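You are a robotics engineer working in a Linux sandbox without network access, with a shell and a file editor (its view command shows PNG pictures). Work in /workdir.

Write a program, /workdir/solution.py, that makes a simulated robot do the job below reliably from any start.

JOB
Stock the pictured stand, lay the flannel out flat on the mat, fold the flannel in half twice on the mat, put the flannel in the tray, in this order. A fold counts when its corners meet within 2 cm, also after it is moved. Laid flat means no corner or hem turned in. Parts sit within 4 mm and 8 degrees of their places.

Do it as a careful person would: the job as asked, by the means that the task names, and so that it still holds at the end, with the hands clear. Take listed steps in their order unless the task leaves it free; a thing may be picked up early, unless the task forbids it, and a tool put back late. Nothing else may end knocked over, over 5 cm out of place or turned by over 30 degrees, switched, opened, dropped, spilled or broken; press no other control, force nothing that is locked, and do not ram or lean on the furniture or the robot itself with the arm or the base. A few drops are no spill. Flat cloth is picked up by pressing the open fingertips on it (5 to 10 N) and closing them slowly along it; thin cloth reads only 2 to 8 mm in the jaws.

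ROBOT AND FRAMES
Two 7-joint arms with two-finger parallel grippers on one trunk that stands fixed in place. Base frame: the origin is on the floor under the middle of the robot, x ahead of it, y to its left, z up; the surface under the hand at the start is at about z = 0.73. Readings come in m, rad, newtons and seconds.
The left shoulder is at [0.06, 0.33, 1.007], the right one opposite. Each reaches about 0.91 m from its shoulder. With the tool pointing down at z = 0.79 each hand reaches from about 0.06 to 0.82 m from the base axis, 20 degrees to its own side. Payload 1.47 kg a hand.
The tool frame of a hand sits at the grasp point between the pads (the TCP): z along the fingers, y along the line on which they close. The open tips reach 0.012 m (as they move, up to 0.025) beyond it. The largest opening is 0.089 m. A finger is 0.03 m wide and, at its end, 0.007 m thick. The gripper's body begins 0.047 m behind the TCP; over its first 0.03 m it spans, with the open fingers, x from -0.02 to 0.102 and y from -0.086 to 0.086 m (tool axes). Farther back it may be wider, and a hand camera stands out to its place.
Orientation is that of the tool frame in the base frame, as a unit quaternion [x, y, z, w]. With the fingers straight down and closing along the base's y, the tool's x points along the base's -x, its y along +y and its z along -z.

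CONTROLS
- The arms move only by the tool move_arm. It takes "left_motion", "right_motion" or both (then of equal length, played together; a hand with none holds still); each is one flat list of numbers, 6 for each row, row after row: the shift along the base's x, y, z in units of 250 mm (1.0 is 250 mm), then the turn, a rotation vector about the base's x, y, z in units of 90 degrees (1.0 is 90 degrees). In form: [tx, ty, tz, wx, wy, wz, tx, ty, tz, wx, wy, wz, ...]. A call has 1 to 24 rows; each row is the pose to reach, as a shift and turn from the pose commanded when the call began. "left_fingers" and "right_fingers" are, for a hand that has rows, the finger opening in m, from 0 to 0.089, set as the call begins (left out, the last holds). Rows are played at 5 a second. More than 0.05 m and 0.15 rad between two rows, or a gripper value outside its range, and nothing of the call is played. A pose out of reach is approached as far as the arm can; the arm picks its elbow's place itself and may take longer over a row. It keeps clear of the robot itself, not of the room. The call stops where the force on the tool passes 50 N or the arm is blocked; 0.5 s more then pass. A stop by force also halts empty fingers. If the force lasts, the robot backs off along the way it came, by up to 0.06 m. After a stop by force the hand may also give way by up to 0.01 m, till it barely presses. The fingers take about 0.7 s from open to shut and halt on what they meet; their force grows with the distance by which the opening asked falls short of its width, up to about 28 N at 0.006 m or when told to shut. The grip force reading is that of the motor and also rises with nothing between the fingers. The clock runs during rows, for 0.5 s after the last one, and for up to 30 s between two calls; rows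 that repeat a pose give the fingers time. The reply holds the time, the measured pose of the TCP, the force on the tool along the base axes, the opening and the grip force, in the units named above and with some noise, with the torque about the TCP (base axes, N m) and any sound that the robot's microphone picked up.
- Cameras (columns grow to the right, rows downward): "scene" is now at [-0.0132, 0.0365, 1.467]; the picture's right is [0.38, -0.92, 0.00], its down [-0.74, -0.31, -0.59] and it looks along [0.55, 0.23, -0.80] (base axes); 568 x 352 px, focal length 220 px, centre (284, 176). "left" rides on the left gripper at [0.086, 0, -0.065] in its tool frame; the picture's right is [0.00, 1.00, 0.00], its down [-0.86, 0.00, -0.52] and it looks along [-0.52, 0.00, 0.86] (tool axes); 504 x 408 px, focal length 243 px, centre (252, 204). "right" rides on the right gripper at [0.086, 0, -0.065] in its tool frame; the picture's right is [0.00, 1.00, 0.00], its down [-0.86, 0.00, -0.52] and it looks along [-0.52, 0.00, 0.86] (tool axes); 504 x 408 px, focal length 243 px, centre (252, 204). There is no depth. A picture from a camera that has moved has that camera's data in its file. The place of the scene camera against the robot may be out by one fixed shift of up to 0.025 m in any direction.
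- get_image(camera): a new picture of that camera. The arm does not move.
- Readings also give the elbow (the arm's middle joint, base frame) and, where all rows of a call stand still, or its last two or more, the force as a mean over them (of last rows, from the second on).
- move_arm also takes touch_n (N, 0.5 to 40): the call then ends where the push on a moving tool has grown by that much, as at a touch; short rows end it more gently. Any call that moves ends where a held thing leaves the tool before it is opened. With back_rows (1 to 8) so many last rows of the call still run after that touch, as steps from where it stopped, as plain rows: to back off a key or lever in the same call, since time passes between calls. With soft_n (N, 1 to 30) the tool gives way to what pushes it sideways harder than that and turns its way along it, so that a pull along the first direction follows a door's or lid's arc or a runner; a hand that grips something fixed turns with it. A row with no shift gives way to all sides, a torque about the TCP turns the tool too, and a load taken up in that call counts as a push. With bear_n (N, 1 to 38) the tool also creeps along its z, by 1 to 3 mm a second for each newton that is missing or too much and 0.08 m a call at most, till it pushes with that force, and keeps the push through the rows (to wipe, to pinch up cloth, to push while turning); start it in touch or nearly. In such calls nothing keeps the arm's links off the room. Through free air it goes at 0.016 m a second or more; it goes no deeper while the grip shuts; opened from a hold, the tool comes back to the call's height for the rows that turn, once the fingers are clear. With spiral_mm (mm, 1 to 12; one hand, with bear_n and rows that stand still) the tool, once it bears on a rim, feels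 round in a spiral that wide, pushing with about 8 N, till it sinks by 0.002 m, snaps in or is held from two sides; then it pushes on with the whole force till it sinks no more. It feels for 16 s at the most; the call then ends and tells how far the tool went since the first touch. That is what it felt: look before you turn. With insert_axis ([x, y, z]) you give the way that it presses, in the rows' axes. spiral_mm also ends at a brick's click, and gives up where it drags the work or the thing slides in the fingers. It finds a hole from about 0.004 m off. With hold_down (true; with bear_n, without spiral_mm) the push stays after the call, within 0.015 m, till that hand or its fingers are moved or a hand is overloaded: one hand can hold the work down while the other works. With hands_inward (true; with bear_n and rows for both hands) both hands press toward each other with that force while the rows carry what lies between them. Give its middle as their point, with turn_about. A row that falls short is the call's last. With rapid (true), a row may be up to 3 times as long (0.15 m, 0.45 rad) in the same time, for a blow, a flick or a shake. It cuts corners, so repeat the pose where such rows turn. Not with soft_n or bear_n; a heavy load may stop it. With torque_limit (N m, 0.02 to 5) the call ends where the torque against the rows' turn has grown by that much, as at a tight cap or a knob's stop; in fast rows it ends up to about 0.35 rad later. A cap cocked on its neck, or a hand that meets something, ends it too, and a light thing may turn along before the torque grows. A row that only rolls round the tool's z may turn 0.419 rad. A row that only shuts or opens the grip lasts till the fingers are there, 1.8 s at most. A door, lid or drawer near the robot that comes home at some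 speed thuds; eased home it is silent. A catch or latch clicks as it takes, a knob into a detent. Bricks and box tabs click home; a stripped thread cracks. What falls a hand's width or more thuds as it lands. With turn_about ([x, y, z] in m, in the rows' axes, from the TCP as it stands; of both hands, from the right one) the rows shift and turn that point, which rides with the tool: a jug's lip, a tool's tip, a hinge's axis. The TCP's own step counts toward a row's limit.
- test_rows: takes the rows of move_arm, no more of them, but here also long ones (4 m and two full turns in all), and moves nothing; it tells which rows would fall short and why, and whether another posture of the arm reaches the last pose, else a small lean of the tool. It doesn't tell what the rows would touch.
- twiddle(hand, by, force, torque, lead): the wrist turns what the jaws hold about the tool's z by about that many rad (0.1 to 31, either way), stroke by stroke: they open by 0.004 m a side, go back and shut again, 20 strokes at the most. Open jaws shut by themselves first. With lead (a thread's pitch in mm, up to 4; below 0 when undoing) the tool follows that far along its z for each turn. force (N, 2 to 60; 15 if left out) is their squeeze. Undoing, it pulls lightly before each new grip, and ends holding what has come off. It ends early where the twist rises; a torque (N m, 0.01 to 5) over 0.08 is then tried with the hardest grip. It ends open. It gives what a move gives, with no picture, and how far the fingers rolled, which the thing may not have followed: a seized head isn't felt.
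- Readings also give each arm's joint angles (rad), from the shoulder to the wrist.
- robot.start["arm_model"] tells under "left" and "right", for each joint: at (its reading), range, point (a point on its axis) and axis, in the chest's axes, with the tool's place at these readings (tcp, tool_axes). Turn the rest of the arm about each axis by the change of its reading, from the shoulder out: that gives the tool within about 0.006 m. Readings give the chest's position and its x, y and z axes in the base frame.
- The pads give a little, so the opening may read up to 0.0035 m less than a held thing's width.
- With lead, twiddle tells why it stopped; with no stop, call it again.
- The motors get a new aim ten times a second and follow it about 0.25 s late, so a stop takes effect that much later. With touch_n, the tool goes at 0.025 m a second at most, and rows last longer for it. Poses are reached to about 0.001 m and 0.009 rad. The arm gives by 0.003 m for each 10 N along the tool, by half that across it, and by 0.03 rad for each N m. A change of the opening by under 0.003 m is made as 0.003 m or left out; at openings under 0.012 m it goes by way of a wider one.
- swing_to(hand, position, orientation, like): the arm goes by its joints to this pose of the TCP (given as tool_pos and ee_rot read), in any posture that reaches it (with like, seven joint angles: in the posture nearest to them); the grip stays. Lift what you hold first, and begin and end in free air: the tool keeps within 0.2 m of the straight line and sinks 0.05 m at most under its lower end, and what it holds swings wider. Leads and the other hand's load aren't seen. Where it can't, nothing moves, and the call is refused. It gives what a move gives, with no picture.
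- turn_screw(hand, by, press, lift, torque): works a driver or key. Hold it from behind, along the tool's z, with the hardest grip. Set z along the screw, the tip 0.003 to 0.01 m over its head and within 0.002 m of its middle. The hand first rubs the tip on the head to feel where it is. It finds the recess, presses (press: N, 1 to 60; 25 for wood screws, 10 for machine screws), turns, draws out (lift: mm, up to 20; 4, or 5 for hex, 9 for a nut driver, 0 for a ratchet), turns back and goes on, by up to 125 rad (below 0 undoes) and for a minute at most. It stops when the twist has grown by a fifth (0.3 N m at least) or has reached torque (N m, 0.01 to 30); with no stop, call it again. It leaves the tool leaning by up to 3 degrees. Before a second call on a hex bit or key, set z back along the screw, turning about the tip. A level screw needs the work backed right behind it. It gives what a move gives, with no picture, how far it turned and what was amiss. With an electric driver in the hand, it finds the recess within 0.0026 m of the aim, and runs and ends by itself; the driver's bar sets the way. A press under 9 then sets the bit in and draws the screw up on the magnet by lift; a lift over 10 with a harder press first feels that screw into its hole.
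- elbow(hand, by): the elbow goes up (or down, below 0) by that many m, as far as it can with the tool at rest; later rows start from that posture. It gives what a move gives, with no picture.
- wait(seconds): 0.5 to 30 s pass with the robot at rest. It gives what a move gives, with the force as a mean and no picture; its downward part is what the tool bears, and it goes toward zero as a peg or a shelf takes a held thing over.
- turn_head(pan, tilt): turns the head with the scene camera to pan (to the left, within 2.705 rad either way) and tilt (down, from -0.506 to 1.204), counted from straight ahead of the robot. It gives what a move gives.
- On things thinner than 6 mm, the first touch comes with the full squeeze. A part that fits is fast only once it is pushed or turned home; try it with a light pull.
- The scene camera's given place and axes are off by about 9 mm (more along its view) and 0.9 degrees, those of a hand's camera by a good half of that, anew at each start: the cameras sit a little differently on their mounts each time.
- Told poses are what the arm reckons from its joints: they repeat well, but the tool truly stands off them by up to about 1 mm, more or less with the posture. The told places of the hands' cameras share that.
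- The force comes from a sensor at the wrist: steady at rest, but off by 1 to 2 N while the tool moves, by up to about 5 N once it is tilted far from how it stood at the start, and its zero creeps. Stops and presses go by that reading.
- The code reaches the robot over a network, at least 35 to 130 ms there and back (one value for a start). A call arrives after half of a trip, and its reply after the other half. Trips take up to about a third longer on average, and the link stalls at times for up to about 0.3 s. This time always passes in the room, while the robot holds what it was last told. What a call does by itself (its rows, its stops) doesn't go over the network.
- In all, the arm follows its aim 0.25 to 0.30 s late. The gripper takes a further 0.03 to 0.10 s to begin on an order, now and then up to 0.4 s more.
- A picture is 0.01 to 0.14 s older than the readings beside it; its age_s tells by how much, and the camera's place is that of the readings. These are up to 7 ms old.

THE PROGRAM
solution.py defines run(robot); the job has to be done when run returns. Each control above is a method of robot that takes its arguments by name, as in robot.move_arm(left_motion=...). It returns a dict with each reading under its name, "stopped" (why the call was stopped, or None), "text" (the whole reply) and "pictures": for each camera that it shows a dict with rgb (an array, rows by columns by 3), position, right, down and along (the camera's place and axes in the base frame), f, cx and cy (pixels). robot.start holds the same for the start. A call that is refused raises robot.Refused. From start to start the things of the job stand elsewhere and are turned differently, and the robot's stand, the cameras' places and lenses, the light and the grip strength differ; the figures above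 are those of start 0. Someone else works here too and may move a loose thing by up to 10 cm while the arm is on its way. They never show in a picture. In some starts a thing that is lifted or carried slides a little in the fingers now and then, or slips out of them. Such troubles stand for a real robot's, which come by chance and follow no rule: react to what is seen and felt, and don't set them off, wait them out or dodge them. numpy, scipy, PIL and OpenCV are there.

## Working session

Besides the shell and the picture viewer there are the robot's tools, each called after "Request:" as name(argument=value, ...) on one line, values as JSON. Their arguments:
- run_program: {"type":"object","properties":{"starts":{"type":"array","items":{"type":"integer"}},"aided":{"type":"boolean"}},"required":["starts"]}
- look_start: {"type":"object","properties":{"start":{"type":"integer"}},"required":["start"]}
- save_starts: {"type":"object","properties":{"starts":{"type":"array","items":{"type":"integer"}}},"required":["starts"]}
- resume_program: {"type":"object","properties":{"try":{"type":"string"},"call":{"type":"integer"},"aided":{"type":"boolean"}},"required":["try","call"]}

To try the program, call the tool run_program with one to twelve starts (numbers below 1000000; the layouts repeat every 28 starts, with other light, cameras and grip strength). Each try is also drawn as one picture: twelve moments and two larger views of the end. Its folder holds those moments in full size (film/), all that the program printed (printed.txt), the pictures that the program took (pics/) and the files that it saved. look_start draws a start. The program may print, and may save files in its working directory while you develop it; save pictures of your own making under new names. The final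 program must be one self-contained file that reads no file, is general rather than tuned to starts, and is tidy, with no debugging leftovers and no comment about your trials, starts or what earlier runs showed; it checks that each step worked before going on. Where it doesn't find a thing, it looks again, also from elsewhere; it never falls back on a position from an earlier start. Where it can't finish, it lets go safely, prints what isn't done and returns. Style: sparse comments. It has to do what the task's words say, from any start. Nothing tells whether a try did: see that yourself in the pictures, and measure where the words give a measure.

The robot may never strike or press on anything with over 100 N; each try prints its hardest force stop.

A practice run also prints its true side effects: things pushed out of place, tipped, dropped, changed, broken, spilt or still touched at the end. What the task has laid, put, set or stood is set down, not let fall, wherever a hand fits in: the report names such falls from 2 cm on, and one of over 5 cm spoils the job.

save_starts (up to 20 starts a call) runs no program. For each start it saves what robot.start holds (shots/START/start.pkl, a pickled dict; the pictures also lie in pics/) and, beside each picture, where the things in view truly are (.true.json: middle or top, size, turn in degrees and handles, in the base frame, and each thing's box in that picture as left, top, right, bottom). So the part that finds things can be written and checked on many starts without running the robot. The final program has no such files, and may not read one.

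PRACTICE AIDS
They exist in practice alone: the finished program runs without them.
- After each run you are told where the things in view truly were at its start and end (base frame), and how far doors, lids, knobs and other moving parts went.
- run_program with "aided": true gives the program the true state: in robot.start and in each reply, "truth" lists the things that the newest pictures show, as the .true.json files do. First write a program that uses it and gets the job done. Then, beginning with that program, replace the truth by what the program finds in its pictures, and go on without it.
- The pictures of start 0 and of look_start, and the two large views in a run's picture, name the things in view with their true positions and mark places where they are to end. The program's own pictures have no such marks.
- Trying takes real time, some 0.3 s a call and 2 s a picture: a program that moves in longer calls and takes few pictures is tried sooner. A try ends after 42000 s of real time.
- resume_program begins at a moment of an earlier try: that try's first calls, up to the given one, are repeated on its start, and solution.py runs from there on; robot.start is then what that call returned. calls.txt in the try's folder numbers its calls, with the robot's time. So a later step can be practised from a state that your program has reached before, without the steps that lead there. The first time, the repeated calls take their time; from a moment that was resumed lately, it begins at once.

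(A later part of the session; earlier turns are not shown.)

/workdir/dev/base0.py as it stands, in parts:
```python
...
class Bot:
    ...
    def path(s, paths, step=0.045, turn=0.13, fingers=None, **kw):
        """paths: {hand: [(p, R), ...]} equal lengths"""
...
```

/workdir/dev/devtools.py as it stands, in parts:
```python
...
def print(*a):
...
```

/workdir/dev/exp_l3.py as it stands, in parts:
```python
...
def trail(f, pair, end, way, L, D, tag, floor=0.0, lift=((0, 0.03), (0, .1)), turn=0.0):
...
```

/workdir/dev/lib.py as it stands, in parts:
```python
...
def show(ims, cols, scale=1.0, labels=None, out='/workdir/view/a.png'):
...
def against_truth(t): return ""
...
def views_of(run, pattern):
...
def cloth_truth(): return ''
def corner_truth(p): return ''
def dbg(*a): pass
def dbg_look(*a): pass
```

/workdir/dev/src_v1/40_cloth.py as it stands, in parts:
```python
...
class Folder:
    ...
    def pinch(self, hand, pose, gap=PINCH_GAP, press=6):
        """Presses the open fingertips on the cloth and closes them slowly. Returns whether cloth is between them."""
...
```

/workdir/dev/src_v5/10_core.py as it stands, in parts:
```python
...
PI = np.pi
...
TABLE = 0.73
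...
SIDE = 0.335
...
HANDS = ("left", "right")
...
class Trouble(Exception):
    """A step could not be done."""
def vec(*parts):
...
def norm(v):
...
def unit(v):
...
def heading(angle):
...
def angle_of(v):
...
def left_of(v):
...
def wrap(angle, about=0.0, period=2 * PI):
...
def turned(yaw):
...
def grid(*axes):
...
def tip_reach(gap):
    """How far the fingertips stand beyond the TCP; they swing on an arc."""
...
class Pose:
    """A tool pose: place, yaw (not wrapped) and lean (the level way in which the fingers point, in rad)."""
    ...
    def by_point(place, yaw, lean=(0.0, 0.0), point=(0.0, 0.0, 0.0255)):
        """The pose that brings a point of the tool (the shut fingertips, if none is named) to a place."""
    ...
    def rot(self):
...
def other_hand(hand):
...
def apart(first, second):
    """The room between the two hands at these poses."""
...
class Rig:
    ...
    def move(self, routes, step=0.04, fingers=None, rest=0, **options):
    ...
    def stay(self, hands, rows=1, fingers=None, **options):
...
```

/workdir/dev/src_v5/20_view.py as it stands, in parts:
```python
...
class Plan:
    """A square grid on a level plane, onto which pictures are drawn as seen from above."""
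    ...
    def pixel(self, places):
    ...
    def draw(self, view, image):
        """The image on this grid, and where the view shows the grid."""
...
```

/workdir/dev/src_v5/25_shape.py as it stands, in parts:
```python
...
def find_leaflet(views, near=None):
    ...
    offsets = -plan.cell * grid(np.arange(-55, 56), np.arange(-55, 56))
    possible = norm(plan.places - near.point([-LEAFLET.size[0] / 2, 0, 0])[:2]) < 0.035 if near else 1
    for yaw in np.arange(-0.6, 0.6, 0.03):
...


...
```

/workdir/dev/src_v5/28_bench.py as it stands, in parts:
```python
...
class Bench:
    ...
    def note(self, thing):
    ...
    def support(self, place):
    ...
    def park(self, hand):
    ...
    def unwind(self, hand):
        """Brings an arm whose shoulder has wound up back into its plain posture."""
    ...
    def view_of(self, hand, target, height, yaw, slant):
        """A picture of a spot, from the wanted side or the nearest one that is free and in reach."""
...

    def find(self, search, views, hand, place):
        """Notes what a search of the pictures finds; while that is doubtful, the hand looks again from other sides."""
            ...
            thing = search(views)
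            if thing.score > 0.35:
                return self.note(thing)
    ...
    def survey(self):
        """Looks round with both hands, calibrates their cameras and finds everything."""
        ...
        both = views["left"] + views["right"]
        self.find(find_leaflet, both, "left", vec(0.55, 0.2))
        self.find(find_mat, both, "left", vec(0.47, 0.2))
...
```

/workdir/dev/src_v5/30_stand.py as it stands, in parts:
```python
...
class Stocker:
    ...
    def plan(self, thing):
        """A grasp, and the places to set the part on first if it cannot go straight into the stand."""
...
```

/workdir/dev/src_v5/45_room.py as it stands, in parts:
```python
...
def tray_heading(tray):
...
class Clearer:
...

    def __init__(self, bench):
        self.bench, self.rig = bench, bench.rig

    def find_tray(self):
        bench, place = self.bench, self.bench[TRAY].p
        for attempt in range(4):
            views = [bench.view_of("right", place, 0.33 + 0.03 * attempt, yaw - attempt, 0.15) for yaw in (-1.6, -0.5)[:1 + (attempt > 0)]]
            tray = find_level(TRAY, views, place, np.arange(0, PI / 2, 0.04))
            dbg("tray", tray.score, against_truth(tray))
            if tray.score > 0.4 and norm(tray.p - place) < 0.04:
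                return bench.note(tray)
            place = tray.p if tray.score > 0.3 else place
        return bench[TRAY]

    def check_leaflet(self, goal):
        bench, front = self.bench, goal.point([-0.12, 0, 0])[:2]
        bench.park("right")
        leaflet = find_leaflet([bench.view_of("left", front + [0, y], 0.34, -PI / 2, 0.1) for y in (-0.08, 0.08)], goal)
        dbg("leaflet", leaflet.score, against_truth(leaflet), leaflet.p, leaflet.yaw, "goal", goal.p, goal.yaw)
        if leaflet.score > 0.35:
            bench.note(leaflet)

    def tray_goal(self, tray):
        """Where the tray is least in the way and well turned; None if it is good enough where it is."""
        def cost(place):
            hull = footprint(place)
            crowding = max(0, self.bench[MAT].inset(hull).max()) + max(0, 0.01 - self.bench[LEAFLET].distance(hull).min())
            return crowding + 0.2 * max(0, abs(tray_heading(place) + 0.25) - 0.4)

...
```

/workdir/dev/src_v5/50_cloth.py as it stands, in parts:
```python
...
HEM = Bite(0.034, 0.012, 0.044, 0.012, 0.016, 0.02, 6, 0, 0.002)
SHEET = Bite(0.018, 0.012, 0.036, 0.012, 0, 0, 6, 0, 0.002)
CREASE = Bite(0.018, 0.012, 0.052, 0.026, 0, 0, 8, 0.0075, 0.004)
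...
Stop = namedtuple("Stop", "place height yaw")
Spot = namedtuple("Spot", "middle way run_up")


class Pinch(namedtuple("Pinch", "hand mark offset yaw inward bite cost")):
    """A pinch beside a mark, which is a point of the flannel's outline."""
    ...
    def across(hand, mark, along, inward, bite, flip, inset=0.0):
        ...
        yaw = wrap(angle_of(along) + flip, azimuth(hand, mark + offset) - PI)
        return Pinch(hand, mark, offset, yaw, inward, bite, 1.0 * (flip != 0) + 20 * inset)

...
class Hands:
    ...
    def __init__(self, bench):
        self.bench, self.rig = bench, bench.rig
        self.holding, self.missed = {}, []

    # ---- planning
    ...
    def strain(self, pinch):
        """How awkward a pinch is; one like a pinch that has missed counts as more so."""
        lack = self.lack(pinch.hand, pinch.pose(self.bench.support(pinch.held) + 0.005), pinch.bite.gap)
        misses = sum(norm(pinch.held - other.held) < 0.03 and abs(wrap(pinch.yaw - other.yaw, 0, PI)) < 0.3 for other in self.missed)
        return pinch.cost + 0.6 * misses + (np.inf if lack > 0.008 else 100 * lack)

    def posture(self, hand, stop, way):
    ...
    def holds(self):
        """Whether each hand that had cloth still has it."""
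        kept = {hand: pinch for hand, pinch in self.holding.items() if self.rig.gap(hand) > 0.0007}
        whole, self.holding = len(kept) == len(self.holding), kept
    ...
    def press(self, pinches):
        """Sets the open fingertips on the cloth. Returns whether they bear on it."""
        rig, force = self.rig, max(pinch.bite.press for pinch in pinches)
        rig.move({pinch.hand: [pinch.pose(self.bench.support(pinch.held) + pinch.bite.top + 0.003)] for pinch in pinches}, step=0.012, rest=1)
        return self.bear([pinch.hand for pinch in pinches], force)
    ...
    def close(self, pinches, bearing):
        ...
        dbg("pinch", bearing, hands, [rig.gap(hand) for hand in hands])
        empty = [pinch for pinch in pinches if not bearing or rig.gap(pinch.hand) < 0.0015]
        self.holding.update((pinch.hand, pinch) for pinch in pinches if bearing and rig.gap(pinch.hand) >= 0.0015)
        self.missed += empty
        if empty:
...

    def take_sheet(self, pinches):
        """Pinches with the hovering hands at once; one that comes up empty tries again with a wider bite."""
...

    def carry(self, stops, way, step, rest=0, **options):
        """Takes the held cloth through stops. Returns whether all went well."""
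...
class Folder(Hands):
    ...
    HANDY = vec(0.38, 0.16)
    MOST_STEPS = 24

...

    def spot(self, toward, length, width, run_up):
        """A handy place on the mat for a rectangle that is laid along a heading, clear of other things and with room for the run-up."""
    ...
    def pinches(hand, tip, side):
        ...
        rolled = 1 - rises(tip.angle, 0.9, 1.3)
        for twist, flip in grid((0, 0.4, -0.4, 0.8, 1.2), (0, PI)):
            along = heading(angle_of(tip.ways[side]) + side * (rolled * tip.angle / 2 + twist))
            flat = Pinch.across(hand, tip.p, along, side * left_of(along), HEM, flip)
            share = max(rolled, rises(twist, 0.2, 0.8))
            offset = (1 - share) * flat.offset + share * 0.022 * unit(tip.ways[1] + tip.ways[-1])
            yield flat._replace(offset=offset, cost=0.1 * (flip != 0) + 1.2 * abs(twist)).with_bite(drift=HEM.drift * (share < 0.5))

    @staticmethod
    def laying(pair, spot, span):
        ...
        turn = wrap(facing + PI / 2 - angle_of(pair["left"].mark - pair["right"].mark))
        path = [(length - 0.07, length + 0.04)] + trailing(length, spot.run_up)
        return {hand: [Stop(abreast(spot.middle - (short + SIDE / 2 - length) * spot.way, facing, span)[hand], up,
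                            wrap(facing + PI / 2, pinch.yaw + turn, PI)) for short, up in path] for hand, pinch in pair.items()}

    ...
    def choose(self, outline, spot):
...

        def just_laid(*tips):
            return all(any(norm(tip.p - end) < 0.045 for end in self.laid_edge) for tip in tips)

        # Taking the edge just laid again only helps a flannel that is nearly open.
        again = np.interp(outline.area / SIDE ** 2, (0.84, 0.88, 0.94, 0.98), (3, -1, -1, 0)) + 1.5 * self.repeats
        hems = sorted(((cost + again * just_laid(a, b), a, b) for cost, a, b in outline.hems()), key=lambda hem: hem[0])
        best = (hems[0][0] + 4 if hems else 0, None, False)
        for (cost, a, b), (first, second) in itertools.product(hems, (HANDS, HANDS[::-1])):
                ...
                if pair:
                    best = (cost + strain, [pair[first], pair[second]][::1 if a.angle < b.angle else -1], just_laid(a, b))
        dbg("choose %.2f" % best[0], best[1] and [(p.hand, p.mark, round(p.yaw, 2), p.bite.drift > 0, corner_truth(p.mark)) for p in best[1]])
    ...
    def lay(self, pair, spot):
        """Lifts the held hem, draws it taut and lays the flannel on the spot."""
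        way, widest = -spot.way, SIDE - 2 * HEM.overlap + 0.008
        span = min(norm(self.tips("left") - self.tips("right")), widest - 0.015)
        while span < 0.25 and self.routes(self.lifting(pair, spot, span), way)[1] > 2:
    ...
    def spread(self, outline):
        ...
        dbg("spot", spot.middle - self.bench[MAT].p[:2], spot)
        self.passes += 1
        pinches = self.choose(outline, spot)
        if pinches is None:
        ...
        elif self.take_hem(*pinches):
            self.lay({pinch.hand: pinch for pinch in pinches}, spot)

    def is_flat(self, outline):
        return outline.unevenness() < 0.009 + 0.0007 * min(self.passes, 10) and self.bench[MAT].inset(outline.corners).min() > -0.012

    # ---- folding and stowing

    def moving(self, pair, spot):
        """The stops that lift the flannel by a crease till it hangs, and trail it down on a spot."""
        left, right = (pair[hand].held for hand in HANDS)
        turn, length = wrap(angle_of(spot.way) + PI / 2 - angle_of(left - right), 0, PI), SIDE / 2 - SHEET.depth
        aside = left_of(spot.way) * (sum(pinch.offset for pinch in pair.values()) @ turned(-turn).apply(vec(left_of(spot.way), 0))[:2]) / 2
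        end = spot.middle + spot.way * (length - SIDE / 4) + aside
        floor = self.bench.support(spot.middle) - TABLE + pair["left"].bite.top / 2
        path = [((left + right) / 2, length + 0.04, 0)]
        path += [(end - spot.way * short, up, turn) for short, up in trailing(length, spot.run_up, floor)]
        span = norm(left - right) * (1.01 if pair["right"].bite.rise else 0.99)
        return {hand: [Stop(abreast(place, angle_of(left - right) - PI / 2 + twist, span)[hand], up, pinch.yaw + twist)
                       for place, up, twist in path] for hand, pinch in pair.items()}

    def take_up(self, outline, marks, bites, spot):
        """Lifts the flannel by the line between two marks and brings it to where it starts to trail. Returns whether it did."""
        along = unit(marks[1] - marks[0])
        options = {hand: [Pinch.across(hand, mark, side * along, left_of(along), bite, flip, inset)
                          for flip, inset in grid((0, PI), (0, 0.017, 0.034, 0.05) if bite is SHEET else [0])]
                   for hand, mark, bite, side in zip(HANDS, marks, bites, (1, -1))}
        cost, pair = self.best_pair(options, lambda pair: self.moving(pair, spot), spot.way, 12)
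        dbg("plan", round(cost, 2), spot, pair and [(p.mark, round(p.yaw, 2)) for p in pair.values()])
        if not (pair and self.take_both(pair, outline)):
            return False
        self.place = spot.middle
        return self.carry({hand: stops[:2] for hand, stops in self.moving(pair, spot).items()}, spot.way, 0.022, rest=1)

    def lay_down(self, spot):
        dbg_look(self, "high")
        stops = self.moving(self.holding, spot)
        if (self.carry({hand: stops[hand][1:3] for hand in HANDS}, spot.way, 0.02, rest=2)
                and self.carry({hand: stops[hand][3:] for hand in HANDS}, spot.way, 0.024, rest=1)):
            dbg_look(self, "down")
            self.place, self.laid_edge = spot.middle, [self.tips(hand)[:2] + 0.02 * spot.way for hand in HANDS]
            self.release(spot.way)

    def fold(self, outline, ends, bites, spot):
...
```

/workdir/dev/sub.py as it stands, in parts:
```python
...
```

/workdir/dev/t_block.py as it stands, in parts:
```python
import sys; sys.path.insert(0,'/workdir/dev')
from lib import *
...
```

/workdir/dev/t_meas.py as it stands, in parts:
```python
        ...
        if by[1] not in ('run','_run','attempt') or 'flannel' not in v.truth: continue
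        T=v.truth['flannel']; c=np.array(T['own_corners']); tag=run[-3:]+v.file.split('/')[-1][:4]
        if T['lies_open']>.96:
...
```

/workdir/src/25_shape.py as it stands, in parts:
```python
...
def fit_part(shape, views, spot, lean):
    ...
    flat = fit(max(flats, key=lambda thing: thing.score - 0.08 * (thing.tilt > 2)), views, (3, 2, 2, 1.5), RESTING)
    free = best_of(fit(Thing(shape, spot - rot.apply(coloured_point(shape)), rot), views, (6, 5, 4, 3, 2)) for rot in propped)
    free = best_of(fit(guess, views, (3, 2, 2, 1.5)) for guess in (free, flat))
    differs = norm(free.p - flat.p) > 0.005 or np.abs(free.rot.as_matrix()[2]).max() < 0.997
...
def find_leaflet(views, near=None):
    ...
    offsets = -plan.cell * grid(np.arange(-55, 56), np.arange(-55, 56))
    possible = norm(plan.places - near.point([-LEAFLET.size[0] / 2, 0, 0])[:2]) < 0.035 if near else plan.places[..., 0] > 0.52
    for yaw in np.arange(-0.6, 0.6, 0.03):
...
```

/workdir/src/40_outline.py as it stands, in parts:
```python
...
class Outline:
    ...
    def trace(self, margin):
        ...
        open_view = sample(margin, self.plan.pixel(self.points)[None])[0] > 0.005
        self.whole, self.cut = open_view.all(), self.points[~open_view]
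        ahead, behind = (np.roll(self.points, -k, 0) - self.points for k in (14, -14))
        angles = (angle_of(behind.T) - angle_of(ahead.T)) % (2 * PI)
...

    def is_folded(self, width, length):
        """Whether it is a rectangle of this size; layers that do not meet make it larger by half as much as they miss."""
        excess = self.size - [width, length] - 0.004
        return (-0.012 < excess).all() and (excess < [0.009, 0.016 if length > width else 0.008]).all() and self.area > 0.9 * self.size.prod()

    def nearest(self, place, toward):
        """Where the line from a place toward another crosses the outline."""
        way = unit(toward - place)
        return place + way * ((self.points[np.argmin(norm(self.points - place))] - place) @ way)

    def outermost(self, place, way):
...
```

```bash
cd /workdir; cat > dev/t_leaf2.py <<'E'
import sys; sys.path.insert(0,'/workdir/dev')
from lib import *
for run in sorted(glob.glob('/workdir/runs/04[58]_*')+glob.glob('/workdir/runs/035_*')):
    try: vs=views_of(run,'p*survey.pkl')
    except Exception as e: continue
    L=[v.truth['leaflet'] for v in vs if 'leaflet' in v.truth]
    t=find_leaflet(vs)
    print(run[-12:],'%.2f'%t.score,((t.p[:2]-L[0]['centre'][:2])*1000).round() if L else t.p, '%.1f'%wrap(np.degrees(t.yaw)-L[0]['yaw'],0,90) if L else '')
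E
python3 - <<'E'
import sys; sys.path.insert(0,'/workdir/dev')
from sub import sub
sub('/workdir/src/25_shape.py',"< 0.035 if near else 1","< 0.035 if near else plan.places[..., 0] > 0.52")
E
python3 dev/t_leaf2.py; python3 dev/t_block.py
```

```text
/035_start56 0.68 [0.8785 0.2503 0.8625] 
/035_start57 0.58 [ 5. -5.] 1.0
/035_start59 0.89 [1. 6.] 0.1
/035_start60 0.86 [0.8551 0.3001 0.8625] 
/035_start61 0.45 [2. 5.] 0.1
/035_start64 0.83 [ 1. -2.] 0.1
/035_start65 0.88 [  3. -13.] 0.5
/035_start66 0.92 [-0.  2.] -0.8
/035_start67 0.87 [ 1. -0.] -0.8
/035_start69 0.84 [-3. -4.] -0.2
/035_start70 0.82 [ 2. -2.] 0.0
/035_start74 0.64 [ 2. -4.] -0.8
045_start280 0.78 [0.8735 0.2553 0.8625] 
045_start283 0.76 [ 1. 11.] 0.1
045_start287 0.89 [1. 7.] 0.6
045_start290 0.89 [-0. -3.] -0.8
045_start291 0.86 [1. 5.] -0.8
045_start293 0.87 [2. 6.] -0.2
045_start294 0.86 [ 2. -2.] 0.0
045_start298 0.85 [2. 6.] -0.8
045_start299 0.85 [1. 0.] 0.7
045_start301 0.82 [ 3. -9.] -0.5
045_start304 0.83 [ 5. -6.] -0.3
045_start307 0.87 [-1. -5.] 0.5
048_start310 0.86 [ 0. -1.] -0.4
048_start318 0.84 [-0. -3.] -0.8
048_start319 0.86 [-0. -0.] -0.8
048_start320 0.88 [1. 2.] 0.4
048_start321 0.80 [2. 6.] -0.2
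048_start324 0.89 [-0.  4.] -0.3
048_start325 0.85 [ 2. -6.] 1.3
048_start327 0.89 [1. 0.] 0.7
048_start330 0.78 [-2. -7.] 0.1
048_start331 0.81 [ 0. -4.] 0.4
048_start333 0.28 [10. -2.] -0.6
048_start335 0.78 [-1. -0.] 0.5
{'name': 'buffing block', 'centre': [0.256, 0.629, 0.754], 'size': [0.034, 0.05, 0.038], 'yaw': 176.0, 'tilt': 87, 'foot_top_z': [0.73, 0.778]}
find 0.7010042936770426 89.21159256623422 [12.2154  2.3739 17.166 ] 1.7939717769622803
spot [ -3.0286 -10.3985   0.2144]
[(np.float64(0.45), 90, [-2.0, -9.0, -8.0]), (np.float64(0.44), 90, [-2.0, -9.0, -7.0]), (np.float64(0.43), 90, [2.0, -7.0, 1.0]), (np.float64(0.43), 90, [-1.0, -9.0, 1.0])]
free 0.629188235250992 74.94626576278014 [ -6.5831  -9.195  -20.0513] [0.9472 0.1879 0.2597] [-0.1684  0.9811 -0.0957]
find 0.5424079056355331 6.517822313234003e-05 [-1.1206 -3.1006 -5.4776] 1.0615577697753906
spot [ 2.1725 -7.7553 14.0379]
[(np.float64(0.54), 0, [-1.0, -3.0, -5.0]), (np.float64(0.43), 90, [-1.0, -4.0, -7.0]), (np.float64(0.42), 90, [-0.0, -6.0, -6.0]), (np.float64(0.42), 90, [4.0, -6.0, 1.0])]
free 0.6788420885114806 88.02746299222645 [ 0.2449 -1.2627 -0.1811] [ 0.159  -0.9867  0.0344] [ 0.2229  0.0019 -0.9748]
find 0.8668071509292583 86.91332424311116 [ 0.1025 -0.9266 -0.6298] 0.9951438903808594
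spot [ 2.9355 -8.7781 15.092 ]
[(np.float64(0.57), 0, [-1.0, -2.0, -6.0]), (np.float64(0.55), 0, [-1.0, -3.0, -6.0]), (np.float64(0.48), 90, [-1.0, -5.0, -6.0]), (np.float64(0.46), 180, [4.0, -6.0, -5.0])]
free 0.8697409597489891 87.0220865412312 [ 0.101  -0.9337 -0.6644] [ 0.1257 -0.9907  0.052 ] [ 0.2894 -0.0135 -0.9571]
```

```bash
cd /workdir; cat > /tmp/v1.py <<'E'
import sys; sys.path.insert(0,'/workdir/dev')
from lib import *
ims=[];lab=[]
for tag in '321p556 293p242 304p413 330p280 318p389 283p396 319p667 310p438 293p308 324p263 331p337 280p336'.split():
    run=glob.glob('/workdir/runs/04[58]_start'+tag[:3])[0]; v=views_of(run,tag[3:]+'*.pkl')[0]
    T=v.truth['flannel']; pl=Plan(T['centre'],.44,.44/380,.732); im=pl.draw(v,v.rgb)[0]; im=(np.clip(im/255*1.3,0,1)**.7*255).astype(np.uint8)
    for k,q in enumerate(T['own_corners']):
        x=tuple(pl.pixel(np.array(q)).round().astype(int).tolist()); cv2.circle(im,x,2,(255,255,0)); cv2.putText(im,'%d z%d'%(k,(q[2]-.73)*1000),(x[0]+3,x[1]),0,.35,(255,255,0))
    ims.append(im);lab.append(tag)
show(ims,4,1,lab)
E
python3 /tmp/v1.py
```

```text
(no output)
```

View /workdir/view/a.png

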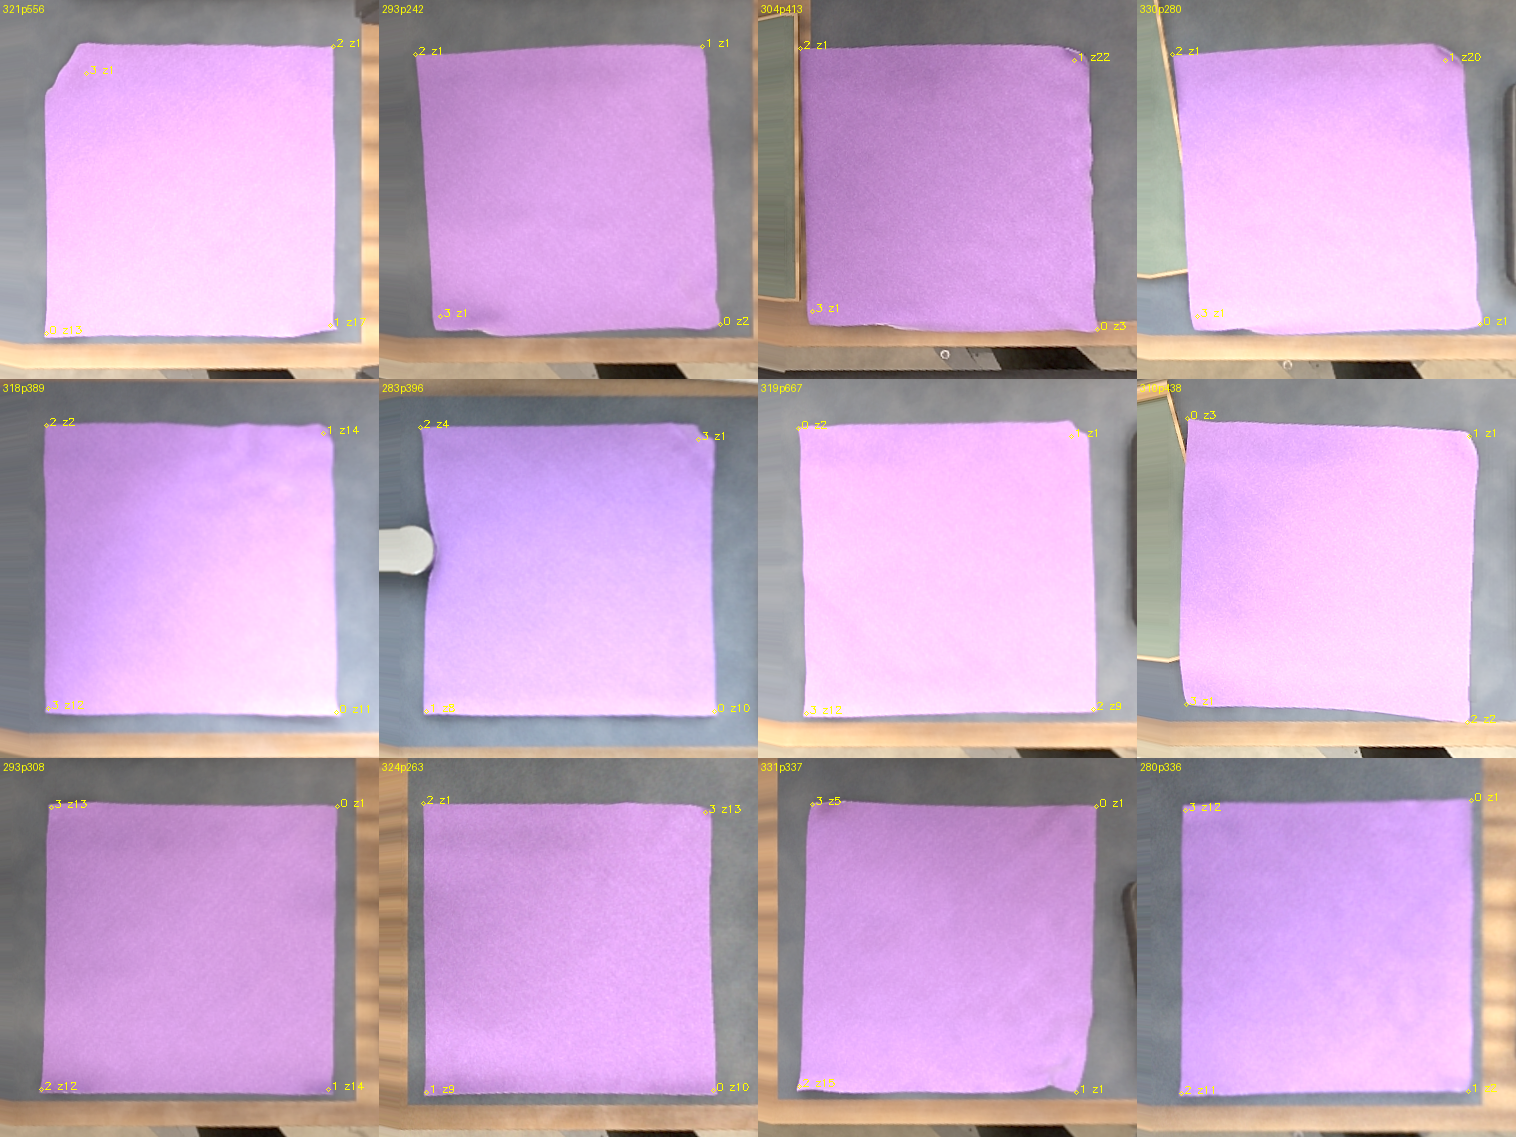

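```bash
cd /workdir
cat > /tmp/e2.py <<'E'
import sys; sys.path.insert(0,'/workdir/dev')
from sub import sub
F='src/40_outline.py'
sub(F,'''        self.whole, self.cut = open_view.all(), self.points[~open_view]
''','''        self.whole, self.seen = open_view.all(), open_view
''')
sub(F,'''    def is_folded(self, width, length):
        """Whether it is a rectangle of this size; layers that do not meet make it larger by half as much as they miss."""
        excess = self.size - [width, length] - 0.004
        return (-0.012 < excess).all() and (excess < [0.009, 0.016 if length > width else 0.008]).all() and self.area > 0.9 * self.size.prod()

    def nearest(self, place, toward):
        """Where the line from a place toward another crosses the outline."""
        way = unit(toward - place)
        return place + way * ((self.points[np.argmin(norm(self.points - place))] - place) @ way)
''','''    def curl(self, corner, view):
        """About how high a corner stands: by that much it seems to stick out in a low view from over the cloth."""
        low = Outline(view, corner, 0.34, self.plan.z - TABLE)
        points = low.points[low.seen] if low.found else np.zeros((0, 2))
        beyond = np.array([-cv2.pointPolygonTest(self.points.astype(np.float32), tuple(point), True) for point in points])
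        tip, hems = beyond[norm(points - corner) < 0.035], beyond[np.abs(norm(points - corner) - 0.09) < 0.03]
        return tip.max() - np.median(hems) if len(tip) and len(hems) else 0.0

    def is_folded(self, width, length, leeway):
        """Whether it is a rectangle of this size; layers that do not meet make it larger and leave its corners empty."""
        excess = self.size - [width, length] - 0.002
        return bool((np.abs(excess) < 0.0095 + leeway).all() and self.area > (0.962 - 4 * leeway) * self.size.prod())

    def open_side(self):
        """The ends of the side at which a strip or a packet unfolds; none if it is neither."""
        return self.box[1:3] if self.is_folded(SIDE / 2, SIDE, 0.035) else self.box[2:] if self.is_folded(SIDE / 2, SIDE / 2, 0.025) else []
''')
F='src/28_bench.py'
sub(F,'''    def find(self, search, views, hand, place):''','''    def find(self, search, views, hand, place, sure=0.35):''')
sub(F,"if thing.score > 0.35:","if thing.score > sure:")
sub(F,'''self.find(find_leaflet, both, "left", vec(0.55, 0.2))''','''self.find(find_leaflet, both, "left", vec(0.55, 0.2), 0.2)''')
sub('src/45_room.py',"if leaflet.score > 0.35:","if leaflet.score > 0.2:")
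F='src/25_shape.py'
sub(F,'''    free = best_of(fit(Thing(shape, spot - rot.apply(coloured_point(shape)), rot), views, (6, 5, 4, 3, 2)) for rot in propped)
''','''    guesses = [Thing(shape, spot - rot.apply(coloured_point(shape)), rot) for rot in propped]
    guesses += sorted((thing for thing in flats if thing.tilt > 1), key=lambda thing: -thing.score)[:12]
    free = best_of(fit(guess, views, (6, 5, 4, 3, 2)) for guess in guesses)
''')

F='src/50_cloth.py'
sub(F,"SHEET = Bite(0.018, 0.012, 0.036,","SHEET = Bite(0.018, 0.012, 0.04,")
sub(F,'''"middle way run_up")''','''"middle way width run_up")''')
sub(F,'''"hand mark offset yaw inward bite cost")''','''"hand mark offset inset yaw inward bite cost")''')
sub(F,"return Pinch(hand, mark, offset, yaw, inward,","return Pinch(hand, mark, offset, inset, yaw, inward,")
sub(F,"        self.holding, self.missed = {}, []\n","        self.holding, self.missed, self.touched = {}, [], False\n")
sub(F,'''        """How awkward a pinch is; one like a pinch that has missed counts as more so."""
        lack = self.lack(pinch.hand, pinch.pose(self.bench.support(pinch.held) + 0.005), pinch.bite.gap)
        misses = sum(norm(pinch.held - other.held) < 0.03 and abs(wrap(pinch.yaw - other.yaw, 0, PI)) < 0.3 for other in self.missed)
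        return pinch.cost + 0.6 * misses + (np.inf if lack > 0.008 else 100 * lack)
''','''        """How awkward a pinch is: more so over the board's edge or where one has missed, impossible over the tray's rim."""
        pose, partner = pinch.pose(self.bench.support(pinch.held) + 0.005), other_hand(pinch.hand)
        swept = pose.point(grid((-0.017, 0, 0.017), np.linspace(-1, 1, 9) * (pinch.bite.gap / 2 + 0.009), [tip_reach(0)]))
        tray, board, lack = self.bench[TRAY].inset(swept), self.bench[BOARD].inset(swept), self.lack(pinch.hand, pose, pinch.bite.gap)
        if lack > 0.008 or tray.min() < 0.004 and tray.max() > 0 or partner in self.holding and apart(pose, self.rig.aim[partner]) < 0.008:
            return np.inf
        misses = sum(norm(pinch.held - other.held) < 0.03 and abs(wrap(pinch.yaw - other.yaw, 0, PI)) < 0.3 for other in self.missed)
        return pinch.cost + 0.6 * misses + 100 * lack + 2 * (board.min() < 0 < board.max())
''')
sub(F,"self.rig.gap(hand) > 0.0007}","self.rig.gap(hand) > 0.001}")
sub(F,'''        rig, force = self.rig, max(pinch.bite.press for pinch in pinches)
''','''        rig, force, self.touched = self.rig, max(pinch.bite.press for pinch in pinches), True
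''')
sub(F,'''        empty = [pinch for pinch in pinches if not bearing or rig.gap(pinch.hand) < 0.0015]
        self.holding.update((pinch.hand, pinch) for pinch in pinches if bearing and rig.gap(pinch.hand) >= 0.0015)
''','''        self.holding.update((pinch.hand, pinch) for pinch in pinches if bearing and 0.0015 <= rig.gap(pinch.hand) < 0.016)
        empty = [pinch for pinch in pinches if pinch.hand not in self.holding]
''')
s=open('/workdir/'+F).read()
a=s.index("    def take_sheet(self"); b=s.index("    def carry(self")
s=s[:a]+'''    def take_together(self, pinches):
        """Pinches with the hovering hands at once. Returns whether each has a full ridge of cloth."""
        return self.close(pinches, self.press(pinches)) and all(self.rig.gap(pinch.hand) > 0.00215 for pinch in pinches)

    def take_layers(self, crease, hems):
        """Pinches two layers at their open hems. Lifting their crease first raises one arch in both."""
        rig = self.rig
        lowest = 0.036 if rig.gap(crease.hand) > 0.003 else 0.044
        for higher, gap in ((0, hems.bite.gap), (0.01, 0.036), (0.02, 0.034)):
            self.holding.pop(hems.hand, None)
            rig.stay(hems.hand, 2, fingers=gap)
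            rig.move({crease.hand: [Pose.by_point(vec(crease.held, TABLE + lowest + higher), crease.yaw)]}, step=0.008, rest=2)
            if self.take_together([hems.with_bite(gap=gap)]) and 0.0034 < rig.gap(hems.hand) < 0.008:
                return self.holds()
        return False

    def take_both(self, pair, outline):
        """Pinches with both hands, if the flannel still lies as outlined. Returns whether both hold it."""
        self.bench.park("left")
        if not (self.hover(pair["right"]) and self.hover(pair["left"]) and outline.unmoved([self.rig.look(hand) for hand in HANDS])):
            return False
        if pair["right"].bite is LAYERS:
            return self.take_together([pair["left"]]) and self.take_layers(pair["left"], pair["right"])
        return self.take_together(list(pair.values()))

'''+s[b:]
a=s.index("    def __init__(self, bench):\n        super()"); b=s.index("    def spot(self")
s=s[:a]+'''    def __init__(self, bench):
        super().__init__(bench)
        self.place, self.laid_edge = bench[MAT].p[:2], []
        self.repeats, self.doubts, self.leeway = 0, 0, 0.0

    def look(self, height=0.42, top=HEM.top):
        """The outline from above; where it is cut off or missing, the hand looks again from elsewhere."""
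        bench, place, found = self.bench, self.place, []
        hand = "left" if place[1] > 0.03 else "right"
        bench.park(other_hand(hand))
        bench.unwind(hand)
        for attempt, shift in enumerate([(0, 0), (0, 0), (0.05, -0.15), (-0.1, 0.15), (0.1, 0.1), (-0.1, -0.1)]):
            view = bench.view_of(hand, place, height + 0.02 * min(attempt, 3), -PI / 2, 0.12)
            outline = Outline(view, place, 0.9, bench.support(place) - TABLE + top)
            found += [outline] * bool(outline.found)
            if outline.whole and (norm(outline.middle - place) < 0.07 or attempt > 0):
                break
            place, height = outline.middle if outline.found else bench[MAT].p[:2] + shift, 0.42
            if outline.found and not outline.whole:
                place = place + 0.025 * (attempt + 1) * unit(outline.points[~outline.seen].mean(0) - place)
        if not found:
            raise Trouble("the flannel was not found")
        outline = found[-1] if found[-1].whole else max(found, key=lambda outline: outline.area)
        self.place = outline.middle
        dbg("outline %.3f uneven %.1f" % (outline.area / SIDE ** 2, 1000 * outline.unevenness()), outline.size, cloth_truth(), "fill %.3f" % (outline.area / outline.size.prod()), outline.whole)
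        return outline

'''+s[b:]
a=s.index("    def is_flat(self")
s=s[:a]+'''    def is_flat(self, outline):
        """Whether it lies open and square on the mat, with the corner that will end up on top not curled up."""
        if outline.unevenness() > 0.011 + self.leeway or self.bench[MAT].inset(outline.corners).min() < -0.012:
            return False
        corner, allowed = outline.corners[2], 0.0065 + 0.003 * self.doubts
        curl = outline.curl(corner, self.bench.view_of("left", corner, 0.13, -1.0, 1.0))
        dbg("curl %.1f shear %.1f" % (1000 * curl, 1000 * outline.shear()), corner_truth(corner))
        self.doubts = 0 if max(curl, 0.8 * outline.shear()) < allowed else self.doubts + 1
        return self.doubts == 0

    # ---- folding and stowing

    def moving(self, pair, spot):
        """The stops that lift the flannel by a crease till it hangs, and trail it down on a spot."""
        left, right = (pair[hand].held for hand in HANDS)
        turn, length = wrap(angle_of(spot.way) + PI / 2 - angle_of(left - right), 0, PI), SIDE / 2 - SHEET.depth
        aside = left_of(spot.way) * (sum(pinch.offset for pinch in pair.values()) @ turned(-turn).apply(vec(left_of(spot.way), 0))[:2]) / 2
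        end = spot.middle + spot.way * (length - SIDE / 4) + aside
        floor = self.bench.support(spot.middle) - TABLE + pair["left"].bite.top / 2
        path = [((left + right) / 2, length + 0.04, 0)]
        path += [(end - spot.way * short, up, turn) for short, up in trailing(length, spot.run_up, floor)]
        span = norm(left - right) * (1.01 if pair["right"].bite.rise else 0.99)
        return {hand: [Stop(abreast(place, angle_of(left - right) - PI / 2 + twist, span)[hand], up, pinch.yaw + twist)
                       for place, up, twist in path] for hand, pinch in pair.items()}

    def take_up(self, outline, marks, bites, spot):
        """Lifts the flannel by the line between two marks and brings it to where it starts to trail. Returns whether it did."""
        along = unit(marks[1] - marks[0])
        options = {hand: [Pinch.across(hand, mark, side * along, left_of(along), bite, flip, inset)
                          for flip, inset in grid((0, PI), (0, 0.017, 0.034, 0.05) if bite is SHEET else [0])]
                   for hand, mark, bite, side in zip(HANDS, marks, bites, (1, -1))}
        cost, pair = self.best_pair(options, lambda pair: self.moving(pair, spot), spot.way, 12)
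        dbg("plan", round(cost, 2), spot, pair and [(p.mark, round(p.yaw, 2)) for p in pair.values()])
        if not (pair and self.take_both(pair, outline)):
            return False
        self.place = spot.middle
        return self.carry({hand: stops[:2] for hand, stops in self.moving(pair, spot).items()}, spot.way, 0.022, rest=1)

    def lay_down(self, spot):
        """Trails the hanging flannel onto a spot. Returns whether both hands brought it there."""
        dbg_look(self, "high")
        stops = self.moving(self.holding, spot)
        if not (self.carry({hand: stops[hand][1:3] for hand in HANDS}, spot.way, 0.02, rest=2)
                and self.carry({hand: stops[hand][3:] for hand in HANDS}, spot.way, 0.024, rest=1)):
            return False
        dbg_look(self, "down")
        self.place, self.laid_edge = spot.middle, [self.tips(hand)[:2] + 0.02 * spot.way for hand in HANDS]
        self.release(spot.way)
        return True

    def first_fold(self, outline):
        """Lifts the flannel by its middle so that its halves hang together, and lays it down as a strip with the crease on the left."""
        spot = self.spot(PI / 2, SIDE / 2, SIDE, 0.11)
        return self.take_up(outline, outline.midline(2), (SHEET, SHEET), spot) and self.lay_down(spot)

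    def second_fold(self, outline):
        """Folds the strip in the same way, to a packet with the new crease toward the robot."""
        spot = self.spot(PI, SIDE / 2, SIDE / 2, 0.11)
        return self.take_up(outline, outline.midline(3), (CREASE, LAYERS), spot) and self.lay_down(spot)

    def even_out(self, outline):
        """Hangs the packet from its crease and lays it down again, which draws the slack out of its layers."""
        spot = self.spot(PI, SIDE / 2, SIDE / 2, 0.11)
        return self.take_up(outline, outline.crease_ends(), (PACKET, PACKET), spot) and self.lay_down(spot)

    def stow(self, outline):
        """Carries the packet by its crease and draws it into the tray over the far rim."""
        def spot_in(tray):
            return Spot(tray.p[:2], -heading(tray_heading(tray)), 0.08)

        tray = Clearer(self.bench).find_tray()
        if not self.take_up(outline, outline.crease_ends(), (PACKET, PACKET), spot_in(tray)):
            return False
        seen = find_level(TRAY, [self.rig.look(hand) for hand in HANDS], tray.p, np.arange(0, PI / 2, 0.04))
        dbg("tray from above", seen.score, against_truth(seen))
        if seen.score > 0.3 and 0.008 < norm(seen.p - tray.p) < 0.13:
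            tray = self.bench.note(seen)
        return self.lay_down(spot_in(tray))

    def is_strip(self, outline):
        return outline.is_folded(SIDE / 2, SIDE, self.leeway)

    def is_packet(self, outline):
        return outline.is_folded(SIDE / 2, SIDE / 2, self.leeway)

    @staticmethod
    def is_loose_packet(outline):
        return outline.is_folded(SIDE / 2, SIDE / 2, 0.022)

    def is_stowed(self, outline):
        tray = fit(self.bench[TRAY], [outline.view], (8, 6, 4, 3, 2), LEVEL)
        dbg("tray at last", tray.score, against_truth(tray), tray.inset(outline.points).min())
        inside = tray.score > 0.3 and tray.inset(outline.points).min() > 0.003
        return inside and outline.is_folded(SIDE / 2, SIDE / 2, self.leeway + 0.001)

    def run(self):
        """Does one step at a time and looks. A step that fails is repeated if it can be; else the flannel is laid out afresh."""
        def untouched_sheet(outline):
            return not self.touched and outline.unevenness() < 0.016

        def untouched_strip(outline):
            return not self.touched and outline.is_folded(SIDE / 2, SIDE, self.leeway + 0.004)

        steps = [Step(self.spread, self.is_flat, None, 0.42, HEM.top, "lay the flannel out flat"),
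                 Step(self.first_fold, self.is_strip, untouched_sheet, 0.35, CREASE.top, "fold the flannel once"),
                 Step(self.second_fold, self.is_loose_packet, untouched_strip, 0.28, PACKET.top, "fold the flannel again"),
                 Step(self.even_out, self.is_packet, self.is_loose_packet, 0.28, PACKET.top, "bring the flannel's corners together"),
                 Step(self.stow, self.is_stowed, self.is_loose_packet, 0.3, PACKET.top, "put the flannel in the tray")]
        self.bench.lowest = TABLE + 0.13
        Clearer(self.bench).run()
        done, stalls, outline = 0, 0, self.look()
        for count in range(self.MOST_STEPS):
            step, self.touched, self.leeway = steps[done], False, 0.0003 * max(0, count - 8)
            finished = step.do(outline)
            self.let_go()
            outline = self.look(step.height, step.top)
            if finished and step.worked(outline):
                done, stalls = done + 1, 0
            elif done and stalls < 2 and step.repeatable(outline):
                stalls += 1
            else:
                done = 0
            dbg("STEP", step.name, "->", done, "t=%.0f" % self.rig.now["t"])
            if done == len(steps):
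                return
        raise Trouble("it could not " + steps[done].name)
'''
open('/workdir/'+F,'w').write(s)
sub(F,'''"middle way width run_up")''','''"middle way run_up")
Step = namedtuple("Step", "do worked repeatable height top name")''')
sub(F,"MOST_STEPS = 24","MOST_STEPS = 28")
sub(F,'''        for twist, flip in grid((0, 0.4, -0.4, 0.8, 1.2), (0, PI)):
''','''        for (twist, inset), flip in itertools.product(((0, 0), (0.4, 0), (-0.4, 0), (0.8, 0), (1.2, 0), (0, 0.009), (0, 0.022)), (0, PI)):
''')
sub(F,"side * left_of(along), HEM, flip)","side * left_of(along), HEM, flip, inset)")
sub(F,'''            yield flat._replace(offset=offset, cost=0.1 * (flip != 0) + 1.2 * abs(twist)).with_bite(drift=HEM.drift * (share < 0.5))
''','''            cost = 0.1 * (flip != 0) + 1.2 * abs(twist) + 45 * inset
            yield flat._replace(offset=offset, cost=cost).with_bite(drift=HEM.drift * (share < 0.5))
''')
sub(F,'''        path = [(length - 0.07, length + 0.04)] + trailing(length, spot.run_up)
        return {hand: [Stop(abreast(spot.middle - (short''','''        path = [(length - 0.07, length + 0.04)] + trailing(length, spot.run_up)
        middle = spot.middle + left_of(spot.way) * (pair["left"].inset - pair["right"].inset) / 2
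        return {hand: [Stop(abreast(middle - (short''')
sub(F,'''        way, widest = -spot.way, SIDE - 2 * HEM.overlap + 0.008
''','''        way, widest = -spot.way, SIDE + 0.008 - sum(HEM.overlap + pinch.inset for pinch in pair.values())
''')
sub(F,'''        def just_laid(*tips):
            return all(any(norm(tip.p - end) < 0.045 for end in self.laid_edge) for tip in tips)

        # Taking the edge just laid again only helps a flannel that is nearly open.
        again = np.interp(outline.area / SIDE ** 2, (0.84, 0.88, 0.94, 0.98), (3, -1, -1, 0)) + 1.5 * self.repeats
        hems = sorted(((cost + again * just_laid(a, b), a, b) for cost, a, b in outline.hems()), key=lambda hem: hem[0])
''','''        def joins(ends, *tips):
            return all(any(norm(tip.p - end) < 0.045 for end in ends) for tip in tips)

        # Taking the edge just laid again only helps a flannel that is nearly open; an open one gains by being turned over.
        again = np.interp(outline.area / SIDE ** 2, (0.84, 0.88, 0.94, 0.97), (3, -1, -1, 2.5)) + 1.5 * self.repeats
        loose = outline.open_side()
        hems = sorted(((cost + again * joins(self.laid_edge, a, b) - 3 * joins(loose, a, b), a, b) for cost, a, b in outline.hems()),
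                      key=lambda hem: hem[0])
''')
sub(F,"else -1], just_laid(a, b))","else -1], joins(self.laid_edge, a, b))")
sub(F,'''        self.passes += 1
''','')
sub(F,'''            self.lay({pinch.hand: pinch for pinch in pinches}, spot)
''','''            self.lay({pinch.hand: pinch for pinch in pinches}, spot)
        return True
''')
sub('src/40_outline.py','''    def curl(self''','''    def crease_ends(self):
        """The ends of the near side, left and right; stray corners further back do not shift them."""
        near, shares = self.beside(0, np.linspace(0.1, 0.9, 25)), np.linspace(0.1, 0.35, 12)
        along = np.linalg.svd(near - near.mean(0))[2][0]
        return np.array([near.mean(0) + along * ((side.mean(0) - near.mean(0)) @ along) for side in (self.beside(3, 1 - shares), self.beside(1, shares))])

    def curl(self''')
E
cp -r src dev/src_v5b; python3 /tmp/e2.py; python3 dev/t_block.py | grep find
cat > /tmp/v2.py <<'E'
import sys; sys.path.insert(0,'/workdir/dev')
from lib import *
ims=[];lab=[]
for tag in '280p442 287p527 294p376 298p554 304p621 318p463 319p487 320p444 325p392 330p473 331p648 335p466'.split():
    run=glob.glob('/workdir/runs/04[58]_start'+tag[:3])[0]; v=views_of(run,tag[3:]+'*.pkl')[0]
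    T=v.truth['flannel']; pl=Plan(T['centre'],.26,.26/300,.737); im=pl.draw(v,v.rgb)[0]; im=(np.clip(im/255*1.1,0,1)**.8*255).astype(np.uint8)
    o=Outline(v,T['centre'],.6,.007)
    for q in o.box[:2]: cv2.circle(im,tuple(pl.pixel(q).round().astype(int).tolist()),3,(255,0,0))
    for q in o.crease_ends(): cv2.circle(im,tuple(pl.pixel(q).round().astype(int).tolist()),2,(0,255,0))
    print(tag,((o.crease_ends()-o.box[:2])*1000).round().tolist(),o.is_folded(SIDE/2,SIDE/2,0),o.is_folded(SIDE/2,SIDE/2,0.022))
    ims.append(im);lab.append(tag)
show(ims,6,0.85,lab)
E
python3 /tmp/v2.py
```

```text
find 0.7010042936770426 89.21159256623422 [12.2154  2.3739 17.166 ] 2.4605824947357178
find 0.7869867711738758 88.6841222805311 [-0.0878 -1.0023 -0.8259] 1.3036987781524658
find 0.8688025021163892 86.92802491796263 [ 0.126  -0.9497 -0.5664] 1.3993899822235107
280p442 [[5.0, -3.0], [0.0, 4.0]] False True
287p527 [[3.0, 0.0], [-0.0, 4.0]] True True
294p376 [[3.0, -0.0], [0.0, 5.0]] False True
298p554 [[2.0, -1.0], [-0.0, 5.0]] True True
304p621 [[4.0, -0.0], [0.0, 6.0]] False True
318p463 [[4.0, -2.0], [0.0, 7.0]] False True
319p487 [[1.0, -7.0], [2.0, 8.0]] False True
320p444 [[1.0, -1.0], [2.0, 5.0]] False True
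325p392 [[2.0, -3.0], [1.0, 5.0]] False True
330p473 [[0.0, -3.0], [3.0, 4.0]] False True
331p648 [[2.0, -3.0], [1.0, 5.0]] False True
335p466 [[9.0, -4.0], [0.0, 9.0]] False True
```

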